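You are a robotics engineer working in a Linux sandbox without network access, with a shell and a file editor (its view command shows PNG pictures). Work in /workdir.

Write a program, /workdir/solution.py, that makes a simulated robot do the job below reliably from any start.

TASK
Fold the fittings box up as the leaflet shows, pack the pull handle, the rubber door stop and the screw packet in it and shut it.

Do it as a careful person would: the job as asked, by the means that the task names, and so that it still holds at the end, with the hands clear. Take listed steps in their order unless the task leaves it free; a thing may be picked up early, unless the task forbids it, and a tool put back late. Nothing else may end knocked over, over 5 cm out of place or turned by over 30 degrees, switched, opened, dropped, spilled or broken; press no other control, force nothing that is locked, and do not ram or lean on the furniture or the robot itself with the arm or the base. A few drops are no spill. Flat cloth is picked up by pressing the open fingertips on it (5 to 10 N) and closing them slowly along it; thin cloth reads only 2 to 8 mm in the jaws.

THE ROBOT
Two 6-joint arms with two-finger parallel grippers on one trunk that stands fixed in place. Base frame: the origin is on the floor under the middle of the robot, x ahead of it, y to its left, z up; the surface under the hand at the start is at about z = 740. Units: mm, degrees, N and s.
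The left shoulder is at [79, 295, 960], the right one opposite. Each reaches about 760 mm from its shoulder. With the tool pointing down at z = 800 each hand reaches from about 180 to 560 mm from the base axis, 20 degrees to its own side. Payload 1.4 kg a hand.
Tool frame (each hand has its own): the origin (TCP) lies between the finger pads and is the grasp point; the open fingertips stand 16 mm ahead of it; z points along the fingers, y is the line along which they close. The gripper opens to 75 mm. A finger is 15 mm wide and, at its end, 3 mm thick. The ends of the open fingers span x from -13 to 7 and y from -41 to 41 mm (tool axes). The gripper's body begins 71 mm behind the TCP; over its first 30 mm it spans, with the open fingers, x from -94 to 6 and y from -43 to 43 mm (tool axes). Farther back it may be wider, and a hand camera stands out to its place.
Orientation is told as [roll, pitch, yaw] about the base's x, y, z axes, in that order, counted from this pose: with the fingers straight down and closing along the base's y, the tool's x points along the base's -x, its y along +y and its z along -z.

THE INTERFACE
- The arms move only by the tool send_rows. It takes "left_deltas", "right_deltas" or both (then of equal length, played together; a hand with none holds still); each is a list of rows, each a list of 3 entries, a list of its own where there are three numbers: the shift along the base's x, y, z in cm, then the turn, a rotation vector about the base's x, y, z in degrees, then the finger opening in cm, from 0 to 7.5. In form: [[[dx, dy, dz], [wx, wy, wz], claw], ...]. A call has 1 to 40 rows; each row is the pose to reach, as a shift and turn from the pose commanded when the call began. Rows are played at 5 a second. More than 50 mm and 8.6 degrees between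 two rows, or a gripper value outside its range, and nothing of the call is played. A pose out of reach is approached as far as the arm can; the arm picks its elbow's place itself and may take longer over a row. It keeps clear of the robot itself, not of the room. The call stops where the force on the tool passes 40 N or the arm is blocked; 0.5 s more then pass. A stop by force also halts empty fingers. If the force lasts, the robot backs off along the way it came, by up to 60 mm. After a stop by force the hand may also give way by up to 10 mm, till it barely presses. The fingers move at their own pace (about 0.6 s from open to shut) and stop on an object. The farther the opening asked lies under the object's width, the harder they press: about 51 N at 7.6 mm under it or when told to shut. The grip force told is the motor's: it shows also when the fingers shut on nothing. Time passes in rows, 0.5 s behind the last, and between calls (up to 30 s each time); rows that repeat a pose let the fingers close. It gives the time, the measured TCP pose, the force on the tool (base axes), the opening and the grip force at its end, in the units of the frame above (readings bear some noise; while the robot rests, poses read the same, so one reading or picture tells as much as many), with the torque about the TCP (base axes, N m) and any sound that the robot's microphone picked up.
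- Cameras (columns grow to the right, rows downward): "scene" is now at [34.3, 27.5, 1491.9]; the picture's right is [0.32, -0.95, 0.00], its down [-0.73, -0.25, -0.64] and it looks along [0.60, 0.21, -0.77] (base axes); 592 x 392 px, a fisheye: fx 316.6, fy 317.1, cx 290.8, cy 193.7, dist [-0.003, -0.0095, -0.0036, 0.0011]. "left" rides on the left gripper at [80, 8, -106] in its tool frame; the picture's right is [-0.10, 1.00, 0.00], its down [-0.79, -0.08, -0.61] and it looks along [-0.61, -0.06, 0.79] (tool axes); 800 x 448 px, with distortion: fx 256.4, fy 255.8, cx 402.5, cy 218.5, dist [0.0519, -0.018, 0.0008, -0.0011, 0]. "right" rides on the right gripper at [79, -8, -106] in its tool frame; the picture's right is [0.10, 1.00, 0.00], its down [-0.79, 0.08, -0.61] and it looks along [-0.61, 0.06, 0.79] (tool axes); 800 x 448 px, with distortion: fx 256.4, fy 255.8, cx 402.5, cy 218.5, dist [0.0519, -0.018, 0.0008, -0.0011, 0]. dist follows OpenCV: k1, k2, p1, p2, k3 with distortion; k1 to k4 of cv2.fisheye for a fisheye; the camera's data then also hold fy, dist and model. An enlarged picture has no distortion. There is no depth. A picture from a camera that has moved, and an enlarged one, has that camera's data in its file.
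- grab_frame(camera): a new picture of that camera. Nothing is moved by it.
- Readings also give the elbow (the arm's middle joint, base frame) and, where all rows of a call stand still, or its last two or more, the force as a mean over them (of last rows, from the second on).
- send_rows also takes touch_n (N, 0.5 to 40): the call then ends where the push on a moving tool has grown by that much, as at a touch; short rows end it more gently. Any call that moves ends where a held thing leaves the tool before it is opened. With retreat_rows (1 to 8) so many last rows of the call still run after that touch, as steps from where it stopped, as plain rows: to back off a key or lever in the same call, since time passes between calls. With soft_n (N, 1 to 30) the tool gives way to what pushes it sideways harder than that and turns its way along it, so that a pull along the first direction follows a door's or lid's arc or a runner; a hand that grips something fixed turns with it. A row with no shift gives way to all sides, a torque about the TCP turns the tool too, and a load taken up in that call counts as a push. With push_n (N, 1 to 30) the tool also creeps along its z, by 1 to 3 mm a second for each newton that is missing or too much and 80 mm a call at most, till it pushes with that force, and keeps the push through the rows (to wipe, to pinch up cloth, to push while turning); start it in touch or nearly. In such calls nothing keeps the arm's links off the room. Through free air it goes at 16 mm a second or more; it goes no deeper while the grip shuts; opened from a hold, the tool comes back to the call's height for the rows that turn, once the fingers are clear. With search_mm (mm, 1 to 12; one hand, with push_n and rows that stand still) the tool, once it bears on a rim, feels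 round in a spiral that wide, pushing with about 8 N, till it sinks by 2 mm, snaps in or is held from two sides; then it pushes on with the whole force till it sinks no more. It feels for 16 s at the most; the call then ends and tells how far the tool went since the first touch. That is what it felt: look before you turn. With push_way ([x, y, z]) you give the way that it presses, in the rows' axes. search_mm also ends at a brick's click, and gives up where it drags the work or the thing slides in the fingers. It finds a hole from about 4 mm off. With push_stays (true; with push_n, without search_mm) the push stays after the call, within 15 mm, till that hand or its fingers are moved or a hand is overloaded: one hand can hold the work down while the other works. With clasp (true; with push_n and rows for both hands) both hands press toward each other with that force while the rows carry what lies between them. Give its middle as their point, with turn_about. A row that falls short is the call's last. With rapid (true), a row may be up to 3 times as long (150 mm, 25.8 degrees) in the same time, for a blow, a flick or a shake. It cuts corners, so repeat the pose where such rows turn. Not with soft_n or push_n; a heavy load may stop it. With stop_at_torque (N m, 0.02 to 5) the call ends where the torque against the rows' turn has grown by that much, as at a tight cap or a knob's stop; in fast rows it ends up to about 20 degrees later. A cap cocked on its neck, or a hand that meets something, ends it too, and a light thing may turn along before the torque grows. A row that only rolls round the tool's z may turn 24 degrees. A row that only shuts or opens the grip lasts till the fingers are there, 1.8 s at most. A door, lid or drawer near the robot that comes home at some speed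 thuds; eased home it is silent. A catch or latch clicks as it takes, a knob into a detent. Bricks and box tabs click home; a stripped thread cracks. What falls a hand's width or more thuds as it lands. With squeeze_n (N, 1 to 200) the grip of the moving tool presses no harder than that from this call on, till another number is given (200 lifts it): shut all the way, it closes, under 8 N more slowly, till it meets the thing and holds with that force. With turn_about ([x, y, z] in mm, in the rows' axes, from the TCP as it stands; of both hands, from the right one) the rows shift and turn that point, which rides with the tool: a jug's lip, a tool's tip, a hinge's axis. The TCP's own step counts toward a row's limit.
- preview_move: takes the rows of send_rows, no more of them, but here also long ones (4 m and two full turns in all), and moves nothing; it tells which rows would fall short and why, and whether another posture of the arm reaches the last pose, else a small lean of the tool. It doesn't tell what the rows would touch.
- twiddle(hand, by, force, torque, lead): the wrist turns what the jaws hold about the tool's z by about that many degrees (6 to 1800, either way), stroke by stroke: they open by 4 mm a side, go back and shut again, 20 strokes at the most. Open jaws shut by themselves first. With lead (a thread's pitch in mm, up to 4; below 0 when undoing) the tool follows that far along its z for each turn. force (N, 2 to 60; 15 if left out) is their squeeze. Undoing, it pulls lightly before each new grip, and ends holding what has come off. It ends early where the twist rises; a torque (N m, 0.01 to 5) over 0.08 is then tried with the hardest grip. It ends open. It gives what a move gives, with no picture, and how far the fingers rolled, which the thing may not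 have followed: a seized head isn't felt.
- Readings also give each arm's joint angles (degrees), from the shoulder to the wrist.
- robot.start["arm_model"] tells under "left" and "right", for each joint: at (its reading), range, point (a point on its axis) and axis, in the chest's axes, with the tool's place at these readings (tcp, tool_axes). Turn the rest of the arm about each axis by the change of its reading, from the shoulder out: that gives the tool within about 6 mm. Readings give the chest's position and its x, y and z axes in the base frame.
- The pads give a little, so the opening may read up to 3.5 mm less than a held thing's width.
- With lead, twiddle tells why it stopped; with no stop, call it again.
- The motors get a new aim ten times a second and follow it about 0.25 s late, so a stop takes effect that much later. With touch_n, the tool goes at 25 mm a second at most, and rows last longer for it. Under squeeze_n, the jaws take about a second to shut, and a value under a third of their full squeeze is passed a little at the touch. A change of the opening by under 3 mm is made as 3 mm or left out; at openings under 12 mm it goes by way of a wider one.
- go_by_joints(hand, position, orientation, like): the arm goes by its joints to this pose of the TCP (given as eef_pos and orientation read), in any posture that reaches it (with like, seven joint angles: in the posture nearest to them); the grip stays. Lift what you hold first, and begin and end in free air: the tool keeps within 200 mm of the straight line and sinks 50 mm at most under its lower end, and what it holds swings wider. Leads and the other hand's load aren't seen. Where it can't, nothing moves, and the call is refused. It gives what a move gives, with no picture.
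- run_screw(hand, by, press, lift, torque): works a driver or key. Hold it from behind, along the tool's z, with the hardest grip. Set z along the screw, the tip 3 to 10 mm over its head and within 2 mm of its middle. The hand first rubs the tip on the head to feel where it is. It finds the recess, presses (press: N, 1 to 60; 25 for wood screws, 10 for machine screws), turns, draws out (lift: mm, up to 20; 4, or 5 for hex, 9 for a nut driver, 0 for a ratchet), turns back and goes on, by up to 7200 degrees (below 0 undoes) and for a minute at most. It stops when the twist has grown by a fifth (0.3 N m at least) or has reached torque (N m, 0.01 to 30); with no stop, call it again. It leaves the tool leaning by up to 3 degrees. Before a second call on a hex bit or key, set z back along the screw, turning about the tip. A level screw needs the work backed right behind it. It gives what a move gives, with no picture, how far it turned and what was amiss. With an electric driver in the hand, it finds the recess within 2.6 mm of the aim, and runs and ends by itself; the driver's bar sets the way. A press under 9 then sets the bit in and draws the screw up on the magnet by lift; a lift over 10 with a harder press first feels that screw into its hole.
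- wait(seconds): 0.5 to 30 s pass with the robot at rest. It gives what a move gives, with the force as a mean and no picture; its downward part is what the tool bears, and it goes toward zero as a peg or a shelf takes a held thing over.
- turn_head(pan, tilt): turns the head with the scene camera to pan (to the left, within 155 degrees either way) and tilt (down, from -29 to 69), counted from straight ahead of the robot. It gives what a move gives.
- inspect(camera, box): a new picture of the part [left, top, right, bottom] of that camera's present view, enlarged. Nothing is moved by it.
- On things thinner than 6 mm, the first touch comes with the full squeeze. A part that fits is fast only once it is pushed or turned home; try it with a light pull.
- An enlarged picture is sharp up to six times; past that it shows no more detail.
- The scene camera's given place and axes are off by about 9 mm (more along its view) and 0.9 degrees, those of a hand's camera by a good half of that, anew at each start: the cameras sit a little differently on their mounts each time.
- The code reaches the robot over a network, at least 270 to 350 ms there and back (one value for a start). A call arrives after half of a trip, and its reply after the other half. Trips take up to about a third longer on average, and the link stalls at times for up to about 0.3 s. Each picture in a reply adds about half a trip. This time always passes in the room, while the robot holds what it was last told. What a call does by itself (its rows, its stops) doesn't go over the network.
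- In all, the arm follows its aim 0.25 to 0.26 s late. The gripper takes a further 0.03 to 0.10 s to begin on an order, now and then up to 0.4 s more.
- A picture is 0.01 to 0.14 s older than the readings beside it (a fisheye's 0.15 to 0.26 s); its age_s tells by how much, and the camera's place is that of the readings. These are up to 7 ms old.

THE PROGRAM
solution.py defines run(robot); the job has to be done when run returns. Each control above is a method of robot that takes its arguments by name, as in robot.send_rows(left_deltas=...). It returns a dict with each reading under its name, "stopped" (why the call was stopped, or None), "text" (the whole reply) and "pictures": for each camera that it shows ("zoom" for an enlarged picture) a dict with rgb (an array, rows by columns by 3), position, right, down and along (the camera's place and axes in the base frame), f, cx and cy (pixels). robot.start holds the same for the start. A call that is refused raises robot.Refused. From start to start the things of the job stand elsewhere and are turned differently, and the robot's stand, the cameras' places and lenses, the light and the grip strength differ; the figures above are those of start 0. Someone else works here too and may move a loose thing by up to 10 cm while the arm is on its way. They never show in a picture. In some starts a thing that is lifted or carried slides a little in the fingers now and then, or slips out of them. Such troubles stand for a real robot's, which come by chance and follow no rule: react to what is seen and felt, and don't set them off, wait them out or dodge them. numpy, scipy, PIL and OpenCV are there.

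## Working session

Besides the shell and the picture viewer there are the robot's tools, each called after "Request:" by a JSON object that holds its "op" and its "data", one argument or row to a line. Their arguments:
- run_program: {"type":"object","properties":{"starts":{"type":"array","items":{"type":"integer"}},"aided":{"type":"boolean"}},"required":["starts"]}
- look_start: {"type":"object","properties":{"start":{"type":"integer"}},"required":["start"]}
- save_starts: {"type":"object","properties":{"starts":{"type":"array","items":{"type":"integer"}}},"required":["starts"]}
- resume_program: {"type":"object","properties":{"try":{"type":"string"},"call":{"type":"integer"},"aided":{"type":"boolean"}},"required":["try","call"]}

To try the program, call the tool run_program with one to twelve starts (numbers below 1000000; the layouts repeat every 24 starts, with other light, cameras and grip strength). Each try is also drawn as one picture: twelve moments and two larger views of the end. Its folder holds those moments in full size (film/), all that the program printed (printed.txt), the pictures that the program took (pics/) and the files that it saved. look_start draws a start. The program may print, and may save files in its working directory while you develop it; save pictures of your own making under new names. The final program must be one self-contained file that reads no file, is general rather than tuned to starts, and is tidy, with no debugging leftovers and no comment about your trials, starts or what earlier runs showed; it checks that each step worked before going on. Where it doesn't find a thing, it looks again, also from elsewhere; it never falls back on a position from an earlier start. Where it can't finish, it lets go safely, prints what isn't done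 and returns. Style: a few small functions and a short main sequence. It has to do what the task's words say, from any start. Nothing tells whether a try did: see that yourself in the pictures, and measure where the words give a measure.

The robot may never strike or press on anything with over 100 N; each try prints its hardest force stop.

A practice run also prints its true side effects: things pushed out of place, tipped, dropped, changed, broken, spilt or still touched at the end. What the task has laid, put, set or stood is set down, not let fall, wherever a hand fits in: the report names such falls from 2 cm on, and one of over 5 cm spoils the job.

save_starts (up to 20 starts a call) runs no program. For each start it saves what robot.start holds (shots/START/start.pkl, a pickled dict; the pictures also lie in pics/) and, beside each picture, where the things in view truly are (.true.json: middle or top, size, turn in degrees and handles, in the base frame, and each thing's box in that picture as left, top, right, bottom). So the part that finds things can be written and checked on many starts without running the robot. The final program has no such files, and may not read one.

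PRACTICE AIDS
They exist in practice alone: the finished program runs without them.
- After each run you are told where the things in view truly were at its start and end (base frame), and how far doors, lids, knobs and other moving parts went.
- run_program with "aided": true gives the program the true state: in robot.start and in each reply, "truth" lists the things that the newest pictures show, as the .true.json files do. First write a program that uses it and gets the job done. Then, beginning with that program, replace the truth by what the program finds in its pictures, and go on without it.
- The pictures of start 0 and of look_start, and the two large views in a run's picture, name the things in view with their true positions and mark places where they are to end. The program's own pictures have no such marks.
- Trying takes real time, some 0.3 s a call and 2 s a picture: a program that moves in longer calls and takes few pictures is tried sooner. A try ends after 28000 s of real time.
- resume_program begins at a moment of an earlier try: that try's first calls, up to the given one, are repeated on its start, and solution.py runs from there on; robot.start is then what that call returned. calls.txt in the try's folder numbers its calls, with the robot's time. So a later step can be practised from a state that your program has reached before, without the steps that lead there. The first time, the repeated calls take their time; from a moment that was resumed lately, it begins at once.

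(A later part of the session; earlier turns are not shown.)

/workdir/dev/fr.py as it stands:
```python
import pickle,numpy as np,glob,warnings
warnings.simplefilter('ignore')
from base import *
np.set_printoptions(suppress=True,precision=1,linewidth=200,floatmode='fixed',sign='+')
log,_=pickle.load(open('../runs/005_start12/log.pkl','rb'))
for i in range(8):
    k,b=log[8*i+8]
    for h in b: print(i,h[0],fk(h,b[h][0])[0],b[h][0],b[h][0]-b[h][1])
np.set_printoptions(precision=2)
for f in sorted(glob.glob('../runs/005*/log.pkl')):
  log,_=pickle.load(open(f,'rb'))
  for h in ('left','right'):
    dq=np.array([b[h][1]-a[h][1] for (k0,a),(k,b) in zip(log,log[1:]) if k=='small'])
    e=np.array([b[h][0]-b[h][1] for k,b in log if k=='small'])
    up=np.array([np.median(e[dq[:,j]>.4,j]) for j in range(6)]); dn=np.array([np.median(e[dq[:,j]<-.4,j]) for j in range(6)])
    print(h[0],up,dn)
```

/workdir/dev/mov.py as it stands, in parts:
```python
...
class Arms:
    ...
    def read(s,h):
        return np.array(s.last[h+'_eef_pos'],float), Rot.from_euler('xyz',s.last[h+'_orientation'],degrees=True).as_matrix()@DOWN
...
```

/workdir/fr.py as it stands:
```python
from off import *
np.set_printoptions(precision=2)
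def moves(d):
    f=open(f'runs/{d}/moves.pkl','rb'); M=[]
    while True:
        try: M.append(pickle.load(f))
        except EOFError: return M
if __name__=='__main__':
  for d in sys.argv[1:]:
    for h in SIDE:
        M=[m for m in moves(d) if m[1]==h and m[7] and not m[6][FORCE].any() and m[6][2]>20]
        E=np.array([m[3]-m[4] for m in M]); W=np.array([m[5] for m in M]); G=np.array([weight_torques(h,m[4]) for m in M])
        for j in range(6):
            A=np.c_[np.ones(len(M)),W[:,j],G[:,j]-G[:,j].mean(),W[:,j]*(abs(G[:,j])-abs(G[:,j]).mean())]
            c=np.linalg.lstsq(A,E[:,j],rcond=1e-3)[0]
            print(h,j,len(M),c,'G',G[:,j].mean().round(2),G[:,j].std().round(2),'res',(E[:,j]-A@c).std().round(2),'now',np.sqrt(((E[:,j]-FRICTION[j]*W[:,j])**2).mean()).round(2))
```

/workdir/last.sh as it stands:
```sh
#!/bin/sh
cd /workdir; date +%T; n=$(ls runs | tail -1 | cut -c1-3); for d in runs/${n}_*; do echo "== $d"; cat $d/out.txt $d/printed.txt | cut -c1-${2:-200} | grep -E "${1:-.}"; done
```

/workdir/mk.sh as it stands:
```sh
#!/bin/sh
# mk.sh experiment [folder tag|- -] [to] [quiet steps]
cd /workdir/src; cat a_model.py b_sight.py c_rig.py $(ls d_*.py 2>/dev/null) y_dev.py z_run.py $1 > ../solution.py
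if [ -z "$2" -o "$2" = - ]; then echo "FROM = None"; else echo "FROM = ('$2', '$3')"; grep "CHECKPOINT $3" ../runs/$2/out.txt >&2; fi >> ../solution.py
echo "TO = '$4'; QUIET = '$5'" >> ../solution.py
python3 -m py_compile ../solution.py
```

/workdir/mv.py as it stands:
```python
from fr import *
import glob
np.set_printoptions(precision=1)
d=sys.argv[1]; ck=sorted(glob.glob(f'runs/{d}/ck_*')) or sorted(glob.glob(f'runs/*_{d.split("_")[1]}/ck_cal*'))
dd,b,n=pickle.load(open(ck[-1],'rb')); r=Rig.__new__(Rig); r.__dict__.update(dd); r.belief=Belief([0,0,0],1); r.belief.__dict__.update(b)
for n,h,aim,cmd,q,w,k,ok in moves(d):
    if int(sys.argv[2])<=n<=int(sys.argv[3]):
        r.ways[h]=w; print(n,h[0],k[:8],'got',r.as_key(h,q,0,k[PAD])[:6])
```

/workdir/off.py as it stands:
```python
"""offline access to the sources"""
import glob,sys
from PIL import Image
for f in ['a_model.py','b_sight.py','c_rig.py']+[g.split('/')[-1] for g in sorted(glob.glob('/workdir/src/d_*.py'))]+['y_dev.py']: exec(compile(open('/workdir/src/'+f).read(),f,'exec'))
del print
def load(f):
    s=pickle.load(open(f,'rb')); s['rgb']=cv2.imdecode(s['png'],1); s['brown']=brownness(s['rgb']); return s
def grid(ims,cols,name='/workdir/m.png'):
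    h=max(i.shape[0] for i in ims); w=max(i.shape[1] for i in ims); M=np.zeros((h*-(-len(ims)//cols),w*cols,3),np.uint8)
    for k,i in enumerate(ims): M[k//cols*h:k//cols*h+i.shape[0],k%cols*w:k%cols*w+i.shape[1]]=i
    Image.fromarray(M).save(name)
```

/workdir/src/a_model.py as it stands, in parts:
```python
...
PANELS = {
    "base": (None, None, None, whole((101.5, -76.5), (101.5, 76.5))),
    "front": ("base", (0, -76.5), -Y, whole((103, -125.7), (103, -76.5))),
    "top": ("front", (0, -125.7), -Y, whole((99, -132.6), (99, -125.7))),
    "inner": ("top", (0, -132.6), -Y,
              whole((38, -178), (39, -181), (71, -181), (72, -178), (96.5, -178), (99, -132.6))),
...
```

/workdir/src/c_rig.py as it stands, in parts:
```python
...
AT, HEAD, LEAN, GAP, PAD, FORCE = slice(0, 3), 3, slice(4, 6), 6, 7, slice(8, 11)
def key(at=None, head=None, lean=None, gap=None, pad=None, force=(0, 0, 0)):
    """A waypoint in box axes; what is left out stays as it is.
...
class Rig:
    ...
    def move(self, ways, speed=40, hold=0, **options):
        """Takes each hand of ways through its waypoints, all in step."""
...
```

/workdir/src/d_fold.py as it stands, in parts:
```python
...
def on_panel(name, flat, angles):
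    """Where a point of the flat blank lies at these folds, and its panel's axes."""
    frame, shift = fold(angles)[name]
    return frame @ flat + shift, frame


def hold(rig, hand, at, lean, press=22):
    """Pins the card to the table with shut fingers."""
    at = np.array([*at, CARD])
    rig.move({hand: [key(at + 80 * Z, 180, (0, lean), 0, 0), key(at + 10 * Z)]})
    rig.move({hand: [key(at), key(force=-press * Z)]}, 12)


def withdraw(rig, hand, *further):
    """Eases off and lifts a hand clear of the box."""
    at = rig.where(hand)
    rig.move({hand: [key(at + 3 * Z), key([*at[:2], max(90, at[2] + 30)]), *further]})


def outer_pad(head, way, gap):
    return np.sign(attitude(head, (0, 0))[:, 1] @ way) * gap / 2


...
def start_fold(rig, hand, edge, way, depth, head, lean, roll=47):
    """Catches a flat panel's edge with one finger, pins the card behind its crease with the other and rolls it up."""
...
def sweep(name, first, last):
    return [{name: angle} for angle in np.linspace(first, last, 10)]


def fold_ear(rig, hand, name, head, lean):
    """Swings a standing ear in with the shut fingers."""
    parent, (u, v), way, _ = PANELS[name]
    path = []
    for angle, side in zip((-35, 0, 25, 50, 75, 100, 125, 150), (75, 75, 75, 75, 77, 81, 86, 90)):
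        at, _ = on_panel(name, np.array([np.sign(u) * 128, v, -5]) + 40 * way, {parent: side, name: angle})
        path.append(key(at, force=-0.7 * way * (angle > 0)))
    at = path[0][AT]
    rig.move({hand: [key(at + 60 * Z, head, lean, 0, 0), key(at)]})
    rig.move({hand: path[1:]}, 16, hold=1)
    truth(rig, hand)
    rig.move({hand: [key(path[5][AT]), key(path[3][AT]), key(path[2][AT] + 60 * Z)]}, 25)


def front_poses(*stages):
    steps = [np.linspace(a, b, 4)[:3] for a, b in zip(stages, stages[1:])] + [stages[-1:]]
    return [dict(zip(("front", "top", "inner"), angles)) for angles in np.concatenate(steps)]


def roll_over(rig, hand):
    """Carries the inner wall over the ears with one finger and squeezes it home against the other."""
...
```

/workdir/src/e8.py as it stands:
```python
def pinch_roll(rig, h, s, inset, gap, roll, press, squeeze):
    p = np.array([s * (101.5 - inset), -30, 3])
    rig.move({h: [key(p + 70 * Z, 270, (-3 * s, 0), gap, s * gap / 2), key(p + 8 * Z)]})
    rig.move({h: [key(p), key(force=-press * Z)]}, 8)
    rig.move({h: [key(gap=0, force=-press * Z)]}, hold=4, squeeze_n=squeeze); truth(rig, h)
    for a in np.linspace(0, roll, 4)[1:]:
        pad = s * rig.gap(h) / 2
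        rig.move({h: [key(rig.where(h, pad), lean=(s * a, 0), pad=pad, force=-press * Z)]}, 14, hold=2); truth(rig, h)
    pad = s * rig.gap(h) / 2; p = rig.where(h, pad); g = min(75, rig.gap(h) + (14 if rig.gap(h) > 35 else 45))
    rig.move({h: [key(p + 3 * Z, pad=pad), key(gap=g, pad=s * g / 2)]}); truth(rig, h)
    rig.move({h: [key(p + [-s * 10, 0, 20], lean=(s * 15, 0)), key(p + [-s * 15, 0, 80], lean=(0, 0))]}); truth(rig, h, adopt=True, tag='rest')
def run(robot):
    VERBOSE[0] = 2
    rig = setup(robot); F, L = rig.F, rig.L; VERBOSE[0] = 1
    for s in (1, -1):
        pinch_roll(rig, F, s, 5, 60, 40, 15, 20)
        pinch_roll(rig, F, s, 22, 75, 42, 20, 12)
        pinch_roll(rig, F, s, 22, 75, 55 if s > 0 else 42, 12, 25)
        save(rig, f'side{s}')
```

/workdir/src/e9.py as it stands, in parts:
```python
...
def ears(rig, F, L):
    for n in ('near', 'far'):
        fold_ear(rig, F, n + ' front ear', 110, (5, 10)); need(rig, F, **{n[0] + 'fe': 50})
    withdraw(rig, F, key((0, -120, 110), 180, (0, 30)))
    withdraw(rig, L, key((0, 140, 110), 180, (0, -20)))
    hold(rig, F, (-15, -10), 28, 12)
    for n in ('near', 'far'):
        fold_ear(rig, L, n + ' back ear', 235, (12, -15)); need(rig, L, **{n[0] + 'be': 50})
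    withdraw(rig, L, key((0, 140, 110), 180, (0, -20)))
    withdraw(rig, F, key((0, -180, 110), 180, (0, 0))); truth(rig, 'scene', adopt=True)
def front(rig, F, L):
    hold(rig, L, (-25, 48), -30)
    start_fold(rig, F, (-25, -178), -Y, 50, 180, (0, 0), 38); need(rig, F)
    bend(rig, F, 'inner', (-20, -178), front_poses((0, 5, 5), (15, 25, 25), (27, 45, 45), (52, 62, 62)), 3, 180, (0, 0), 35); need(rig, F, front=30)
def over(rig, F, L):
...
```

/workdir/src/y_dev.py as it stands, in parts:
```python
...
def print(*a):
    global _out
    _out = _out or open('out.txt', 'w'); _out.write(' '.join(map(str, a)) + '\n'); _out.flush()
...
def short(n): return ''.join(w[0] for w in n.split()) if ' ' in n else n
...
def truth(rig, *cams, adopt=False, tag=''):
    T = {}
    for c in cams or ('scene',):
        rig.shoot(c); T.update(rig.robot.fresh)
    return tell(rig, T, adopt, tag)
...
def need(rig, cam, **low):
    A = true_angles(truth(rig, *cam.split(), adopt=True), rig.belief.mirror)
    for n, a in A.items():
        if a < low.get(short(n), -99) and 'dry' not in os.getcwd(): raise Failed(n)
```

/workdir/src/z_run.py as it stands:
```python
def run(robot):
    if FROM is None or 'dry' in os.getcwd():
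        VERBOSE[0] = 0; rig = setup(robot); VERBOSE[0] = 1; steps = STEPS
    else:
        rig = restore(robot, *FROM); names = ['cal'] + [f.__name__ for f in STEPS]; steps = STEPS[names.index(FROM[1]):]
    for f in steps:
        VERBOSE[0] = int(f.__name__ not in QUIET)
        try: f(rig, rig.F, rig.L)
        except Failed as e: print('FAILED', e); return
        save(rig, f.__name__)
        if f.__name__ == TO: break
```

```bash
cd /workdir && grep -A22 "^def roll_over" runs/028_start18/solution.py | cut -c1-220; grep -A5 "^def front(" runs/028_start18/solution.py | cut -c1-220;  cat runs/028_start18/out.txt | cut -c1-170
```

```text
def roll_over(rig, hand):
    """Carries the inner wall over the ears with one finger and squeezes it home against the other."""
    path = [on_panel("inner", [-20, -166, 0], angles) for angles in front_poses((35, 24, 24), (90, 35, 30), (92, 58, 55))]
    path = [key(at, force=2 * frame[:, 2]) for at, frame in path]
    rig.move({hand: [key(path[0][AT] + 40 * Z, 180, (0, 0), 56, 30), key(path[0][AT])]})
    rig.move({hand: path[:4]}, 14); truth(rig, hand)
    rig.move({hand: path[4:]}, 14); truth(rig, hand)
    for angle in (60, 68, 76, 83, 90):
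        at, frame = on_panel("inner", [-20, -166, 0], {"front": 90, "top": angle, "inner": angle})
        gap = at[1] + 78
        rig.move({hand: [key(at - gap / 2 * Y, gap=gap, pad=0, force=3 * frame[2, 2] * Z)]}, 14, squeeze_n=35)
        truth(rig, hand)
    rig.move({hand: [key(gap=0)]}, hold=3); truth(rig, hand)
    rig.move({hand: [key(gap=50)]}, hold=1); truth(rig, hand)
    withdraw(rig, hand)
# ---- development hooks
import os, pickle, time, builtins, json
np.set_printoptions(suppress=True, precision=1, linewidth=220)
_out = None
def print(*a):
    global _out
    _out = _out or open('out.txt', 'w'); _out.write(' '.join(map(str, a)) + '\n'); _out.flush()
def startno(): return int(os.getcwd().split('start')[-1].split('_')[0])
def front(rig, F, L):
    hold(rig, L, (-25, 48), -30)
    start_fold(rig, F, (-25, -178), -Y, 50, 180, (0, 0), 38); need(rig, F)
    bend(rig, F, 'inner', (-20, -178), front_poses((0, 5, 5), (45, 12, 20), (90, 20, 28), (92, 55, 60)), 2, 180, (0, 0), 35); need(rig, F, front=30)
def over(rig, F, L):
    roll_over(rig, F); truth(rig, F, 'scene', adopt=True)
84 r at=-25 48 13 o=180 0 -30 d=-3 -1 0 f=0 0 0 F=0 -1 -2 g=0
85 r at=-25 48 3 o=180 0 -30 d=-8 3 -5 f=0 0 -22 F=1 0 -25 g=0
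86 l at=-25 -121 13 o=180 0 2 d=-1 1 -1 f=0 0 0 F=-1 0 -2 g=65
87 l at=-25 -121 3 o=180 0 2 d=-4 2 -6 f=0 4 -23 F=1 1 -24 g=58
88 l at=-25 -125 3 o=180 0 -38 d=-5 -1 -2 f=0 1 -15 F=3 4 -16 g=48
   T 89 -2 gap 58.0 48.3 [383.  96.  -1.] tilt 0 top=23 inner=21 fs=70 ffe=73 fbe=80 ns=63 nfe=77 nbe=77
90 l at=-25 -121 48 o=180 0 0 d=1 0 -1 f=0 0 0 F=-4 -1 1 g=65
   T 91  [383.  96.  -1.] tilt 0 top=5 inner=5 fs=70 ffe=71 fbe=80 ns=63 nfe=77 nbe=77
92 l at=-20 -188 2 o=180 0 35 d=1 1 0 f=0 0 0 F=0 0 -2 g=70
93 l at=-20 -39 41 o=180 0 0 d=-1 5 22 f=0 -1 -2 F=3 1 -13 g=70
94 l at=-20 -39 41 o=180 0 0 d=-2 6 20 f=0 -2 -4 F=0 -5 -18 g=70
   T 95  [383.  96.  -1.] tilt 0 front=98 top=42 inner=28 fs=73 ffe=127 fbe=80 ns=73 nfe=127 nbe=77
96 l at=-22 -45 131 o=180 0 0 d=4 -5 2 f=0 0 0 F=0 1 2 g=70
   T 97  [383.  96.  -1.] tilt 0 front=54 top=20 inner=12 fs=73 ffe=81 fbe=80 ns=72 nfe=77 nbe=77
CHECKPOINT front 97
98 l at=-20 -126 69 o=180 0 0 d=-4 0 0 f=0 0 0 F=0 -1 -2 g=55
99 l at=-20 -43 72 o=180 0 0 d=0 -1 0 f=0 1 -2 F=4 5 -3 g=55
   T 100  [383.  96.  -1.] tilt 0 front=96 top=33 inner=18 fs=72 ffe=112 fbe=80 ns=72 nfe=110 nbe=77
101 l at=-20 -38 41 o=180 0 0 d=-1 -1 19 f=0 -1 -2 F=0 0 -15 g=55
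   T 102  [383.  96.  -1.] tilt 0 front=97 top=42 inner=26 fs=75 ffe=120 fbe=80 ns=75 nfe=120 nbe=77
103 l at=-20 -59 39 o=180 0 0 d=0 0 19 f=0 0 -3 F=4 6 -16 g=37
   T 104  [383.  96.  -1.] tilt 0 front=96 top=46 inner=28 fs=76 ffe=122 fbe=80 ns=76 nfe=122 nbe=77
105 l at=-20 -62 30 o=180 0 1 d=-2 6 26 f=0 0 -2 F=-1 2 -21 g=32
   T 106  [383.  96.  -1.] tilt 0 front=96 top=47 inner=28 fs=77 ffe=123 fbe=80 ns=77 nfe=123 nbe=77
107 l at=-20 -65 24 o=180 0 1 d=-1 11 31 f=0 0 -1 F=0 0 -20 g=25
   T 108  [383.  96.  -1.] tilt 0 front=96 top=49 inner=28 fs=78 ffe=124 fbe=80 ns=78 nfe=124 nbe=77
109 l at=-20 -69 19 o=180 0 1 d=-1 17 34 f=0 0 -1 F=-1 -1 -22 g=18
   T 110  [383.  96.  -1.] tilt 0 front=95 top=51 inner=27 fs=79 ffe=124 fbe=80 ns=79 nfe=124 nbe=77
111 l at=-20 -73 17 o=180 -1 1 d=-1 20 36 f=0 0 0 F=-1 -1 -24 g=11
   T 112  [383.  96.  -1.] tilt 0 front=95 top=56 inner=23 fs=79 ffe=125 fbe=80 ns=79 nfe=125 nbe=77
113 l at=-20 -72 17 o=180 -1 2 d=-1 16 35 f=0 0 0 F=0 -2 -23 g=0
   T 114  [383.  96.  -1.] tilt 0 front=95 top=58 inner=21 fs=80 ffe=126 fbe=80 ns=80 nfe=126 nbe=77
115 l at=-20 -73 17 o=180 -1 1 d=0 -25 4 f=0 0 0 F=-1 4 -6 g=50
   T 116  [383.  96.  -1.] tilt 0 front=9 top=71 inner=19 fs=76 ffe=81 fbe=80 ns=74 nfe=77 nbe=77
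117 l at=-20 -98 90 o=180 -1 1 d=3 -5 0 f=0 0 0 F=-1 0 2 g=50
   T 119  [383.  96.  -1.] tilt 0 front=32 top=41 inner=14 fs=76 ffe=81 fbe=80 ns=74 nfe=77 nbe=77
CHECKPOINT over 119
```

```bash
cd /workdir && rm -f src/e6.py src/e7.py src/e8.py src/e10.py src/e11.py src/e12.py; cat > src/e13.py <<'E'
def bend2(rig, hand, name, edge, poses, force, head, lean, presses, wait=0):
    way, path = PANELS[name][2], []
    for share, angles in zip(np.linspace(0, 1, len(poses)), poses):
        at, frame = on_panel(name, [*edge, 0], angles)
        at = at - 2 * frame @ way - 10 * (Z if frame[2, 2] > 0 else frame @ way)
        path.append(key([*at[:2], max(at[2], 2)], head, lean, force=frame[:, 2] * force * (0.25 + 0.75 * share)))
    at = path[0][AT] + 12 * way
    rig.move({hand: [key(at + 35 * Z, path[0][HEAD], path[0][LEAN], 70, outer_pad(head, way, 70)), key(at)]})
    rig.move({hand: path}, 14, hold=1); truth(rig, hand)
    for p in presses:
        rig.move({hand: [key(force=-p * Z - 0.3 * p * way)]}, 12, hold=1); truth(rig, hand, tag=p)
    if wait: rig.robot.wait(seconds=wait); truth(rig, hand, tag='waited')
    back = [key(waypoint[AT] + 2 * Z) for waypoint in path[-2:len(path) * 2 // 5 - 1:-1]]
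    rig.move({hand: back + [key(back[-1][AT] + 10 * way), key(back[-1][AT] + 10 * way + 55 * Z)]}, 14)
def sides(rig, F, L):
    hold(rig, L, (-15, 55), -38)
    for n, s, lean, presses, wait in (('far side', 1, (0, 20), (14, 20, 26, 32), 0), ('near side', -1, (0, 5), (20,), 15)):
        start_fold(rig, F, (s * 150.5, -50), s * X, 49, 270, lean); need(rig, F, **{short(n): 12})
        bend2(rig, F, n, (s * 150.5, -50), sweep(n, 22, 150), 7, 270, lean, presses, wait); need(rig, F, **{short(n): 60})
    rig.robot.wait(seconds=20); truth(rig, F)
STEPS = [sides]
E
./mk.sh e13.py 018_start18 cal x ""
```

```text
CHECKPOINT cal 26
```

Request:
{"op": "resume_program", "data": {
  "try": "018_start18",
  "call": 26,
  "aided": true
}}

```text
start 18: the program ran to its end; ended at 172 s after 43 calls; force stops 0; side effects: fit box is still touched; picture: runs/031_start18/film.png
truly, at the start (base frame, mm): fittings box middle [418.0, 125.0, 741.0], turned 176.0 degrees; pull handle middle [531.0, 391.0, 750.0], turned -100.0 degrees; fittings box inside top [417.0, 123.0, 743.0], turned 176.0 degrees; rubber door stop middle [724.0, 457.0, 750.0], turned -167.0 degrees; screw packet middle [626.0, -102.0, 750.0], turned 10.0 degrees; fittings box right lid wing middle [288.0, -67.0, 741.0], turned to 0.0 degrees (shut 90.0, open 0.0); fittings box right back ear middle [285.0, 33.0, 741.0], turned to 0.0 degrees (shut 90.0, open 0.0); fittings box lid middle [404.0, -72.0, 741.0], turned to 0.0 degrees (shut 90.0, open 0.0); fittings box back wall middle [410.0, 24.0, 741.0], turned to -0.0 degrees (shut 90.0, open 0.0); fittings box right side middle [292.0, 133.0, 741.0], turned to 0.0 degrees (shut 90.0, open 0.0); fittings box lid flap middle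 [397.0, -163.0, 741.0], turned to 0.0 degrees (shut 90.0, open 0.0); hanger screw middle [420.0, 553.0, 762.0], turned 0.0 degrees; hanger screw middle [420.0, 578.0, 762.0], turned 0.0 degrees; hanger screw middle [420.0, 603.0, 762.0], turned 0.0 degrees; screw block middle [420.0, 590.0, 750.0], turned -90.0 degrees; hanger screw middle [420.0, 628.0, 762.0], turned 0.0 degrees
truly, at the end (base frame, mm): fittings box middle [384.0, 97.0, 741.0], turned 179.0 degrees; pull handle middle [531.0, 391.0, 750.0], turned -100.0 degrees; fittings box inside top [384.0, 95.0, 743.0], turned 179.0 degrees; rubber door stop middle [724.0, 457.0, 750.0], turned -167.0 degrees; screw packet middle [626.0, -102.0, 750.0], turned 10.0 degrees; fittings box back wall middle [382.0, -5.0, 742.0], turned to 0.0 degrees (shut 90.0, open 0.0); fittings box right side middle [285.0, 99.0, 766.0], turned to 96.1 degrees (shut 90.0, open 0.0); fittings box right front ear middle [267.0, 193.0, 768.0], turned to -44.7 degrees (shut 90.0, open 0.0); fittings box right back ear middle [264.0, 6.0, 768.0], turned to -44.7 degrees (shut 90.0, open 0.0); fittings box left back ear middle [490.0, -6.0, 766.0], turned to -11.3 degrees (shut 90.0, open 0.0); fittings box lid middle [380.0, -101.0, 742.0], turned to -0.0 degrees (shut 90.0, open 0.0); fittings box left side middle [487.0, 95.0, 766.0], turned to 86.0 degrees (shut 90.0, open 0.0); fittings box front wall middle [386.0, 198.0, 742.0], turned to 0.0 degrees (shut 90.0, open 0.0); fittings box wall top middle [387.0, 226.0, 742.0], turned to -0.0 degrees (shut 90.0, open 0.0); fittings box right lid wing middle [264.0, -101.0, 742.0], turned to 0.0 degrees (shut 90.0, open 0.0); fittings box inner wall middle [387.0, 253.0, 742.0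], turned to -0.0 degrees (shut 90.0, open 0.0)
truly, parts that move: fittings box right lid wing turns from 90 (shut) to 0 (open) degrees: 0 at the start, 0 to 0 on the way, 0 at the end; fittings box right back ear turns from 90 (shut) to 0 (open) degrees: 0 at the start, -78.1 to 0 on the way, -44.7 at the end; fittings box lid turns from 90 (shut) to 0 (open) degrees: 0 at the start, 0 to 0 on the way, -0 at the end; fittings box back wall turns from 90 (shut) to 0 (open) degrees: -0 at the start, -0 to -0 on the way, 0 at the end; fittings box right side turns from 90 (shut) to 0 (open) degrees: 0 at the start, 0 to 160.7 on the way, 96.1 at the end; fittings box lid flap turns from 90 (shut) to 0 (open) degrees: 0 at the start, 0 to 0 on the way, 0 at the end; fittings box inner wall turns from 90 (shut) to 0 (open) degrees: -0 at the start, -0 to -0 on the way, -0 at the end; fittings box wall top turns from 90 (shut) to 0 (open) degrees: -0 at the start, -0 to -0 on the way, -0 at the end
```

```bash
cd /workdir && ./last.sh
```

```text
11:20:00
== runs/031_start18
27 r at=-15 55 13 o=180 0 -38 d=-1 0 0 f=0 0 0 F=-1 0 -2 g=0
28 r at=-15 55 3 o=180 0 -38 d=-7 5 -7 f=0 0 -22 F=1 -1 -26 g=0
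29 l at=94 -50 13 o=270 -2 20 d=-2 1 -1 f=0 0 0 F=0 0 -1 g=64
30 l at=94 -50 3 o=270 -2 20 d=-4 1 -5 f=-4 0 -23 F=-2 0 -25 g=50
31 l at=98 -50 3 o=279 45 22 d=-3 1 -5 f=0 0 -14 F=-1 -1 -15 g=40
   T 32 -2 gap 49.6 40.5 [383.  96.  -1.] tilt 0 fs=50
33 l at=94 -50 48 o=270 0 20 d=0 0 1 f=0 0 0 F=7 1 0 g=64
   T 34  [383.  96.  -1.] tilt 0 fs=24
35 l at=158 -50 8 o=270 0 20 d=-1 0 -1 f=0 0 0 F=1 -1 -2 g=70
36 l at=70 -50 21 o=270 0 20 d=6 -1 5 f=-3 0 -6 F=-7 0 -5 g=70
   T 37  [383.  96.  -1.] tilt 0 fs=136 ffe=-4 fbe=-4
38 l at=70 -50 21 o=270 0 20 d=0 1 -1 f=-4 0 -14 F=-2 2 -15 g=70
   T 39 14 [383.  96.  -1.] tilt 0 fs=144 ffe=-19 fbe=-19
40 l at=70 -50 21 o=270 0 20 d=-3 1 -3 f=-6 0 -20 F=-8 -3 -12 g=70
   T 41 20 [383.  96.  -1.] tilt 0 fs=146 ffe=-26 fbe=-25
42 l at=69 -48 21 o=270 0 20 d=-1 0 -1 f=-8 0 -26 F=-5 -1 -10 g=71
   T 43 26 [383.  96.  -1.] tilt 0 fs=146 ffe=-26 fbe=-26
44 l at=69 -48 21 o=270 0 20 d=-1 0 -1 f=-10 0 -32 F=-4 -2 -10 g=70
   T 45 32 [383.  96.  -1.] tilt 0 fs=146 ffe=-26 fbe=-26
46 l at=122 -50 94 o=270 0 20 d=-1 -1 1 f=0 0 0 F=1 -1 2 g=70
   T 47  [383.  96.  -1.] tilt 0 fs=86 ffe=-12 fbe=-11
48 l at=-94 -50 13 o=270 2 5 d=-2 -1 -1 f=0 0 0 F=-1 1 -2 g=64
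49 l at=-94 -50 3 o=270 2 5 d=0 0 -2 f=4 0 -23 F=4 -1 -28 g=55
50 l at=-98 -50 3 o=268 -47 6 d=12 -3 -16 f=0 0 -14 F=1 1 -9 g=15
   T 51 -2 gap 54.8 15.1 [383.  96.  -1.] tilt 0 fs=86 fbe=-11 ns=6
52 l at=-94 -50 48 o=270 0 5 d=-2 0 1 f=0 0 0 F=-4 -1 1 g=64
53 l at=-94 -50 13 o=270 1 5 d=-2 -1 -1 f=0 0 0 F=-1 0 -2 g=64
54 l at=-94 -50 3 o=270 1 5 d=0 0 -2 f=4 0 -23 F=5 0 -26 g=54
55 l at=-98 -50 3 o=268 -47 6 d=-5 -4 -5 f=0 0 -14 F=6 1 -13 g=44
   T 56 -1 gap 53.8 43.5 [383.  96.  -1.] tilt 0 fs=86 fbe=-11 ns=53
57 l at=-94 -50 48 o=270 0 5 d=-1 0 0 f=0 0 0 F=-4 -2 2 g=64
   T 58  [383.  97.  -1.] tilt 0 fs=86 fbe=-11 ns=25
59 l at=-158 -50 8 o=270 0 5 d=0 -1 -1 f=0 0 0 F=0 0 -2 g=70
60 l at=-70 -50 21 o=270 0 5 d=-1 -3 3 f=3 0 -6 F=7 1 -9 g=70
   T 61  [383.  97.  -1.] tilt 0 fs=86 ffe=-12 fbe=-11 ns=141 nfe=-14 nbe=-14
62 l at=-70 -51 21 o=270 0 5 d=2 -2 -2 f=6 0 -20 F=4 1 -21 g=70
   T 63 20 [383.  97.  -1.] tilt 0 fs=86 ffe=-12 fbe=-11 ns=150 nfe=-40 nbe=-40
   T 65 waited [384.  97.  -1.] tilt 0 fs=86 ffe=-12 fbe=-11 ns=161 nfe=-78 nbe=-78
66 l at=-122 -50 94 o=270 0 5 d=2 2 1 f=0 0 0 F=-1 1 2 g=70
   T 67  [384.  97.  -1.] tilt 0 fs=86 fbe=-11 ns=96 nfe=-45 nbe=-45
   T 69  [384.  97.  -1.] tilt 0 fs=86 fbe=-11 ns=96 nfe=-45 nbe=-45
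CHECKPOINT sides 69
```

```bash
cd /workdir && python3 - <<'E'
import re
s=open('src/d_fold.py').read()
s=s.replace('''    for angle, side in zip((-35, 0, 25, 50, 75, 100, 125, 150), (75, 75, 75, 75, 77, 81, 86, 90)):
''','''    for angle, side in zip((-75, -35, 0, 25, 50, 75, 100, 125, 150), (86, 86, 86, 86, 86, 86, 88, 90, 92)):
''').replace('[key(path[5][AT]), key(path[3][AT]), key(path[2][AT] + 60 * Z)]','[key(path[6][AT]), key(path[4][AT]), key(path[3][AT] + 60 * Z)]')
i=s.index('def roll_over')
s=s[:i]+'''def roll_over(rig, hand):
    """Carries the inner wall over the ears with one finger and squeezes it home against the other."""
    now = [rig.belief.angles()[name] for name in ("front", "top", "inner")]
    path = [on_panel("inner", [-15, -164, 0], angles) for angles in front_poses(np.subtract(now, (15, 0, 0)), (88, *now[1:]), (90, 65, 60))]
    path = [key(at, force=2 * frame[:, 2]) for at, frame in path]
    rig.move({hand: [key(path[0][AT] + 40 * Z, 180, (0, 0), 50, 27), key(path[0][AT])]})
    rig.move({hand: path[:4]}, 14); truth(rig, hand)
    rig.move({hand: path[4:]}, 14); truth(rig, hand)
    for angle in (66, 74, 82, 90):
        at, frame = on_panel("inner", [-15, -164, 0], {"front": 90, "top": angle, "inner": angle})
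        gap = at[1] + 78
        rig.move({hand: [key(at - gap / 2 * Y, gap=gap, pad=0, force=3 * frame[2, 2] * Z)]}, 14, squeeze_n=35)
        truth(rig, hand)
    rig.move({hand: [key(gap=0)]}, hold=3); truth(rig, hand)
    rig.move({hand: [key(gap=50)]}, hold=1); truth(rig, hand)
    withdraw(rig, hand)
'''
open('src/d_fold.py','w').write(s)
s=open('src/e9.py').read()
s=s.replace("front_poses((0, 5, 5), (15, 25, 25), (27, 45, 45), (52, 62, 62)), 3,","front_poses((0, 5, 5), (45, 12, 20), (85, 25, 28), (90, 62, 62)), 2,")
open('src/e9.py','w').write(s)
E
./mk.sh e9.py 031_start18 sides x "ears"
```

```text
CHECKPOINT sides 69
```

Request:
{"op": "resume_program", "data": {
  "try": "031_start18",
  "call": 69,
  "aided": true
}}

```text
start 18: the program ran to its end; ended at 199 s after 10 calls; force stops 0; side effects: fit box is still touched; picture: runs/032_start18/film.png
truly, at the start (base frame, mm): fittings box middle [418.0, 125.0, 741.0], turned 176.0 degrees; pull handle middle [531.0, 391.0, 750.0], turned -100.0 degrees; fittings box inside top [417.0, 123.0, 743.0], turned 176.0 degrees; rubber door stop middle [724.0, 457.0, 750.0], turned -167.0 degrees; screw packet middle [626.0, -102.0, 750.0], turned 10.0 degrees; fittings box right lid wing middle [288.0, -67.0, 741.0], turned to 0.0 degrees (shut 90.0, open 0.0); fittings box right back ear middle [285.0, 33.0, 741.0], turned to 0.0 degrees (shut 90.0, open 0.0); fittings box lid middle [404.0, -72.0, 741.0], turned to 0.0 degrees (shut 90.0, open 0.0); fittings box back wall middle [410.0, 24.0, 741.0], turned to -0.0 degrees (shut 90.0, open 0.0); fittings box right side middle [292.0, 133.0, 741.0], turned to 0.0 degrees (shut 90.0, open 0.0); fittings box lid flap middle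 [397.0, -163.0, 741.0], turned to 0.0 degrees (shut 90.0, open 0.0); hanger screw middle [420.0, 553.0, 762.0], turned 0.0 degrees; hanger screw middle [420.0, 578.0, 762.0], turned 0.0 degrees; hanger screw middle [420.0, 603.0, 762.0], turned 0.0 degrees; screw block middle [420.0, 590.0, 750.0], turned -90.0 degrees; hanger screw middle [420.0, 628.0, 762.0], turned 0.0 degrees
truly, at the end (base frame, mm): fittings box middle [384.0, 97.0, 741.0], turned 179.0 degrees; pull handle middle [531.0, 391.0, 750.0], turned -100.0 degrees; fittings box inside top [384.0, 95.0, 743.0], turned 179.0 degrees; rubber door stop middle [724.0, 457.0, 750.0], turned -167.0 degrees; screw packet middle [626.0, -102.0, 750.0], turned 10.0 degrees; fittings box back wall middle [382.0, -4.0, 742.0], turned to 0.1 degrees (shut 90.0, open 0.0); fittings box left front ear middle [488.0, 198.0, 766.0], turned to 1.9 degrees (shut 90.0, open 0.0); fittings box right back ear middle [260.0, 6.0, 765.0], turned to -44.7 degrees (shut 90.0, open 0.0); fittings box right side middle [281.0, 99.0, 766.0], turned to 87.2 degrees (shut 90.0, open 0.0); fittings box lid middle [380.0, -100.0, 742.0], turned to -0.1 degrees (shut 90.0, open 0.0); fittings box left side middle [487.0, 95.0, 766.0], turned to 86.1 degrees (shut 90.0, open 0.0); fittings box front wall middle [386.0, 198.0, 741.0], turned to -0.0 degrees (shut 90.0, open 0.0); fittings box wall top middle [386.0, 226.0, 742.0], turned to 0.9 degrees (shut 90.0, open 0.0); fittings box inner wall middle [387.0, 254.0, 743.0], turned to 1.3 degrees (shut 90.0, open 0.0); fittings box right front ear middle [311.0, 178.0, 767.0], turned to 77.3 degrees (shut 90.0, open 0.0); fittings box right lid wing middle [265.0, -101.0, 742.0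], turned to 0.0 degrees (shut 90.0, open 0.0)
truly, parts that move: fittings box right lid wing turns from 90 (shut) to 0 (open) degrees: 0 at the start, 0 to 0 on the way, 0 at the end; fittings box right back ear turns from 90 (shut) to 0 (open) degrees: 0 at the start, -78.1 to 0 on the way, -44.7 at the end; fittings box lid turns from 90 (shut) to 0 (open) degrees: 0 at the start, -0.1 to 0 on the way, -0.1 at the end; fittings box back wall turns from 90 (shut) to 0 (open) degrees: -0 at the start, -0 to 0.7 on the way, 0.1 at the end; fittings box right side turns from 90 (shut) to 0 (open) degrees: 0 at the start, 0 to 160.7 on the way, 87.2 at the end; fittings box lid flap turns from 90 (shut) to 0 (open) degrees: 0 at the start, 0 to 0 on the way, 0 at the end; fittings box inner wall turns from 90 (shut) to 0 (open) degrees: -0 at the start, -0 to 1.3 on the way, 1.3 at the end; fittings box wall top turns from 90 (shut) to 0 (open) degrees: -0 at the start, -0 to 0.9 on the way, 0.9 at the end
```

```bash
cd /workdir && ./last.sh
```

```text
11:40:27
== runs/032_start18
   T 72  [384.  97.  -1.] tilt 0 fs=86 fbe=-11 ns=89 nfe=145 nbe=-45
   T 74  [384.  97.  -1.] tilt 0 fs=86 fbe=-11 ns=87 nfe=77 nbe=-45
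   T 77  [384.  97.  -1.] tilt 1 front=-3 top=1 inner=1 back=1 fs=105 ffe=16 fbe=-11 ns=87 nfe=77 nbe=-45
   T 79  [384.  97.  -1.] tilt 0 top=1 inner=1 fs=86 ffe=2 fbe=-11 ns=87 nfe=77 nbe=-45
FAILED far front ear
```

```bash
cd /workdir && python3 - <<'E'
from off import *
fs=sorted(glob.glob('runs/032_start18/shots/*.pkl')); print(fs)
grid([load(f)['rgb'][:,100:700] for f in fs],2)
E
python3 mv.py 032_start18 70 79
```

```text
['runs/032_start18/shots/072.pkl', 'runs/032_start18/shots/074.pkl', 'runs/032_start18/shots/077.pkl', 'runs/032_start18/shots/079.pkl']
70 l [-143.6  -77.4   25.1  110.     5.    10.     0.     0. ] got [-146.1  -79.1   23.2  108.8    4.3    9.9]
71 l [-75.  -41.9  27.1 110.    5.   10.    0.    0. ] got [-73.9 -42.6  27.7 109.3   5.1   9.9]
73 l [ -92.4 -112.3   88.7  110.     4.9   10.     0.     0. ] got [ -92.7 -111.8   88.3  109.4    4.5    9.9]
75 l [143.6 -77.4  25.1 110.    5.   10.    0.    0. ] got [143.5 -79.9  23.9 109.    4.8   9.7]
76 l [ 75.  -41.9  27.1 110.    5.   10.    0.    0. ] got [ 97.6 -53.3  33.  108.4   9.6   7.7]
78 l [  92.4 -112.3   88.7  110.     5.    10.     0.     0. ] got [  91.8 -110.3   93.7  109.3    5.3   11.1]
```

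View /workdir/m.png

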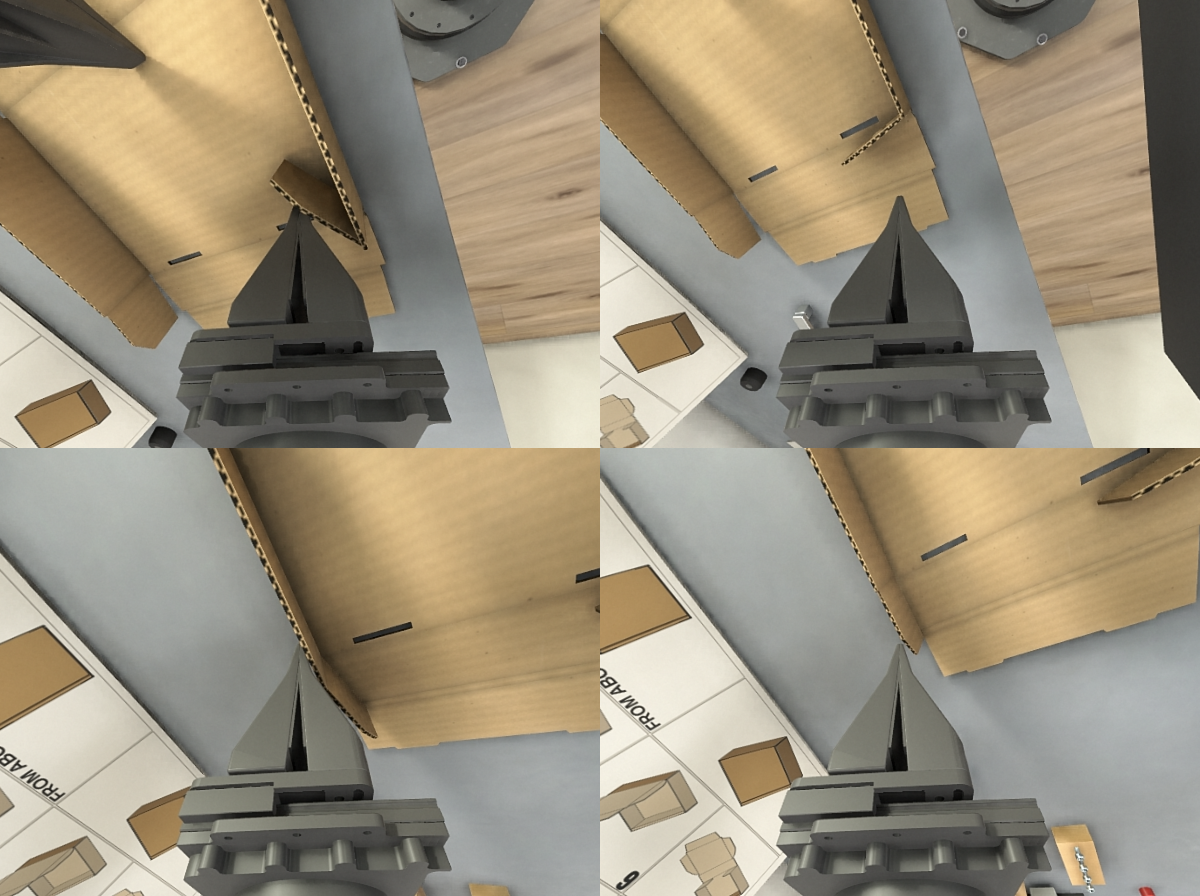

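```bash
cd /workdir && python3 - <<'E'
s=open('src/d_fold.py').read()
i=s.index('def fold_ear'); j=s.index('def front_poses')
s=s[:i]+'''def fold_ear(rig, hand, name, head):
    """Swings a standing ear in, pushing it low down so that its side wall stays upright."""
    parent, (u, v), way, _ = PANELS[name]
    path = []
    for angle in (-60, -30, 0, 25, 50, 75, 100, 125, 150):
        flat = np.array([np.sign(u) * (110 + max(angle, 0) / 10), v, -5]) + 46 * way
        at, frame = on_panel(name, flat, {parent: 90, name: angle})
        path.append(key(at, head, 15 * frame[:2, 2] * [1, angle > 0] + [4, -4 * way[1]], force=0.7 * frame[:, 2]))
    at = path[0][AT] + 8 * np.sign(u) * X
    rig.move({hand: [key(at + 75 * Z, head, path[0][LEAN], 66, outer_pad(head, u * X, 66)), key(at)]})
    rig.move({hand: path}, 16, hold=1)
    truth(rig, hand)
    rig.move({hand: [key(path[6][AT]), key(path[4][AT] + 10 * Z), key(path[3][AT] + 70 * Z)]}, 25)


'''+s[j:]
open('src/d_fold.py','w').write(s)
s=open('src/e9.py').read()
s=s.replace("110, (5, 10))","110)").replace("235, (12, -15))","238)")
open('src/e9.py','w').write(s)
E
./mk.sh e9.py 031_start18 sides x "ears"; python3 dry.py
```

```text
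CHECKPOINT cal 21
CHECKPOINT sides 45
CLIP 65 left [-25.5  78.9  12.5  91.9   4.5 -82.9]
CHECKPOINT ears 72
CHECKPOINT front 85
CHECKPOINT over 105
CHECKPOINT sides 69
```

```bash
cd /workdir && sed -i 's/def fold_ear(rig, hand, name, head):/def fold_ear(rig, hand, name, head, lean):/; s/15 \* frame\[:2, 2\] \* \[1, angle > 0\] + \[4, -4 \* way\[1\]\]/(15 * frame[0, 2] + 4, lean)/' src/d_fold.py && sed -i "s/front ear', 110)/front ear', 110, 12)/; s/back ear', 238)/back ear', 238, -20)/" src/e9.py && ./mk.sh e9.py 031_start18 sides x "ears"; python3 dry.py
```

```text
CHECKPOINT cal 21
CHECKPOINT sides 45
CHECKPOINT ears 72
CHECKPOINT front 85
CHECKPOINT over 105
CHECKPOINT sides 69
```

Request:
{"op": "resume_program", "data": {
  "try": "031_start18",
  "call": 69,
  "aided": true
}}

```text
start 18: the program ran to its end; ended at 189 s after 5 calls; force stops 0; side effects: fit box is still touched; picture: runs/033_start18/film.png
truly, at the start (base frame, mm): fittings box middle [418.0, 125.0, 741.0], turned 176.0 degrees; pull handle middle [531.0, 391.0, 750.0], turned -100.0 degrees; fittings box inside top [417.0, 123.0, 743.0], turned 176.0 degrees; rubber door stop middle [724.0, 457.0, 750.0], turned -167.0 degrees; screw packet middle [626.0, -102.0, 750.0], turned 10.0 degrees; fittings box right lid wing middle [288.0, -67.0, 741.0], turned to 0.0 degrees (shut 90.0, open 0.0); fittings box right back ear middle [285.0, 33.0, 741.0], turned to 0.0 degrees (shut 90.0, open 0.0); fittings box lid middle [404.0, -72.0, 741.0], turned to 0.0 degrees (shut 90.0, open 0.0); fittings box back wall middle [410.0, 24.0, 741.0], turned to -0.0 degrees (shut 90.0, open 0.0); fittings box right side middle [292.0, 133.0, 741.0], turned to 0.0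 degrees (shut 90.0, open 0.0); fittings box lid flap middle [397.0, -163.0, 741.0], turned to 0.0 degrees (shut 90.0, open 0.0); hanger screw middle [420.0, 553.0, 762.0], turned 0.0 degrees; hanger screw middle [420.0, 578.0, 762.0], turned 0.0 degrees; hanger screw middle [420.0, 603.0, 762.0], turned 0.0 degrees; screw block middle [420.0, 590.0, 750.0], turned -90.0 degrees; hanger screw middle [420.0, 628.0, 762.0], turned 0.0 degrees
truly, at the end (base frame, mm): fittings box middle [403.0, 91.0, 741.0], turned 172.0 degrees; pull handle middle [531.0, 391.0, 750.0], turned -100.0 degrees; fittings box inside top [402.0, 90.0, 743.0], turned 172.0 degrees; rubber door stop middle [724.0, 457.0, 750.0], turned -167.0 degrees; screw packet middle [626.0, -102.0, 750.0], turned 10.0 degrees; fittings box back wall middle [389.0, -9.0, 742.0], turned to 0.2 degrees (shut 90.0, open 0.0); fittings box right front ear middle [303.0, 204.0, 767.0], turned to -30.0 degrees (shut 90.0, open 0.0); fittings box right back ear middle [273.0, 15.0, 768.0], turned to -44.7 degrees (shut 90.0, open 0.0); fittings box right side middle [305.0, 104.0, 766.0], turned to 96.2 degrees (shut 90.0, open 0.0); fittings box front wall middle [416.0, 192.0, 742.0], turned to 0.1 degrees (shut 90.0, open 0.0); fittings box wall top middle [419.0, 219.0, 742.0], turned to -0.1 degrees (shut 90.0, open 0.0); fittings box left back ear middle [497.0, -22.0, 765.0], turned to -11.3 degrees (shut 90.0, open 0.0); fittings box inner wall middle [423.0, 247.0, 742.0], turned to -0.1 degrees (shut 90.0, open 0.0); fittings box lid middle [377.0, -104.0, 742.0], turned to -0.2 degrees (shut 90.0, open 0.0); fittings box left side middle [505.0, 78.0, 766.0], turned to 85.6 degrees (shut 90.0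, open 0.0); fittings box right lid wing middle [262.0, -92.0, 742.0], turned to 0.0 degrees (shut 90.0, open 0.0)
truly, parts that move: fittings box right lid wing turns from 90 (shut) to 0 (open) degrees: 0 at the start, 0 to 0 on the way, 0 at the end; fittings box right back ear turns from 90 (shut) to 0 (open) degrees: 0 at the start, -54.8 to 0 on the way, -44.7 at the end; fittings box lid turns from 90 (shut) to 0 (open) degrees: 0 at the start, -0.2 to 0 on the way, -0.2 at the end; fittings box back wall turns from 90 (shut) to 0 (open) degrees: -0 at the start, -0 to 0.2 on the way, 0.2 at the end; fittings box right side turns from 90 (shut) to 0 (open) degrees: 0 at the start, 0 to 152.2 on the way, 96.2 at the end; fittings box lid flap turns from 90 (shut) to 0 (open) degrees: 0 at the start, 0 to 0 on the way, 0 at the end; fittings box right front ear turns from 90 (shut) to 0 (open) degrees: -44.7 at the start, -49.5 to -30 on the way, -30 at the end; fittings box left back ear turns from 90 (shut) to 0 (open) degrees: -11.3 at the start, -11.3 to -11.3 on the way, -11.3 at the end
```

```bash
cd /workdir && ./last.sh
```

```text
11:48:08
== runs/033_start18
   T 72  [392.  91.  -3.] tilt 0 fs=86 ns=152 nfe=-50 nbe=-55
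   T 74  [403.  91.  -8.] tilt 0 fs=86 fbe=-11 ns=96 nfe=-30 nbe=-45
FAILED near front ear
```

```bash
cd /workdir && python3 - <<'E'
from off import *
fs=sorted(glob.glob('runs/033_start18/shots/*.pkl')); print(fs)
grid([load(f)['rgb'][:,100:700] for f in fs],2)
E
python3 mv.py 033_start18 70 79
```

```text
['runs/033_start18/shots/072.pkl', 'runs/033_start18/shots/074.pkl']
70 l [-152.6  -90.7   10.   110.    11.5   12.    66.   -33. ] got [-134.9  -87.9   14.3  108.1   14.9   13.1]
71 l [-72.9 -36.7  25.  110.   -9.   12.   66.  -33. ] got [-116.1  -90.9   25.1  106.3  -18.5    0.4]
73 l [ -88.  -117.7   82.5  110.    -9.    12.    66.   -33. ] got [ -89.7 -123.1   78.1  109.6   -9.2   10.6]
```

View /workdir/m.png

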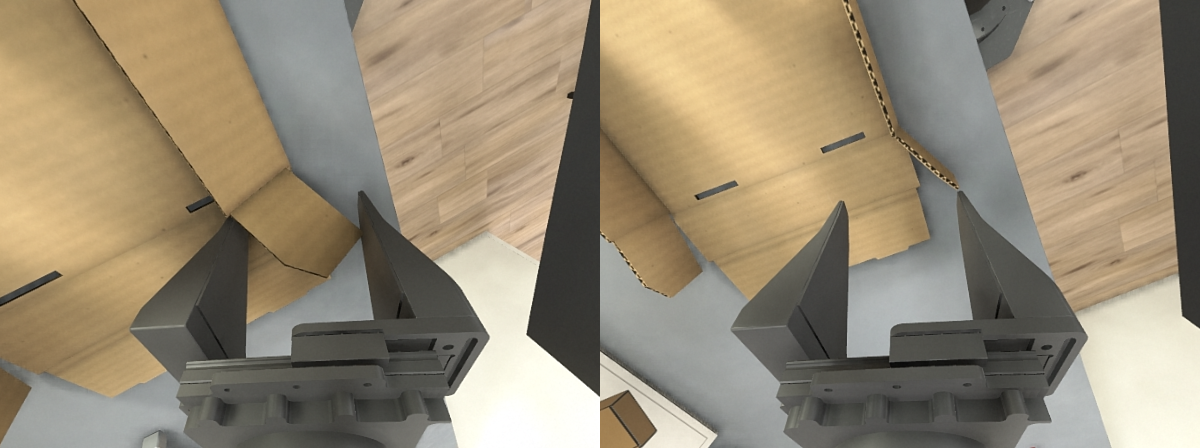

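```bash
cd /workdir && python3 - <<'E'
s=open('src/d_fold.py').read()
s=s.replace('''    path = []
    for angle in (-60,''','''    path, (gap, slant) = [], (66, 14) if u > 0 else (0, 22)
    for angle in (-60,''').replace("(15 * frame[0, 2] + 4, lean)","(slant * frame[0, 2] + 5, lean)").replace("path[0][LEAN], 66, outer_pad(head, u * X, 66))","path[0][LEAN], gap, outer_pad(head, u * X, gap))")
open('src/d_fold.py','w').write(s)
E
./mk.sh e9.py 031_start18 sides x "ears"; python3 dry.py
```

```text
CHECKPOINT cal 21
CHECKPOINT sides 45
CLIP 46 right [ 15.7 -23.  166.1  18.3  -8.1  88.3]
CLIP 47 right [ 14.8   3.7 171.2 -11.3  -5.5  85.5]
CLIP 60 left [ -55.     4.5  146.8    3.6   -2.5 -113.2]
CHECKPOINT ears 72
CHECKPOINT front 85
CHECKPOINT over 105
CHECKPOINT sides 69
```

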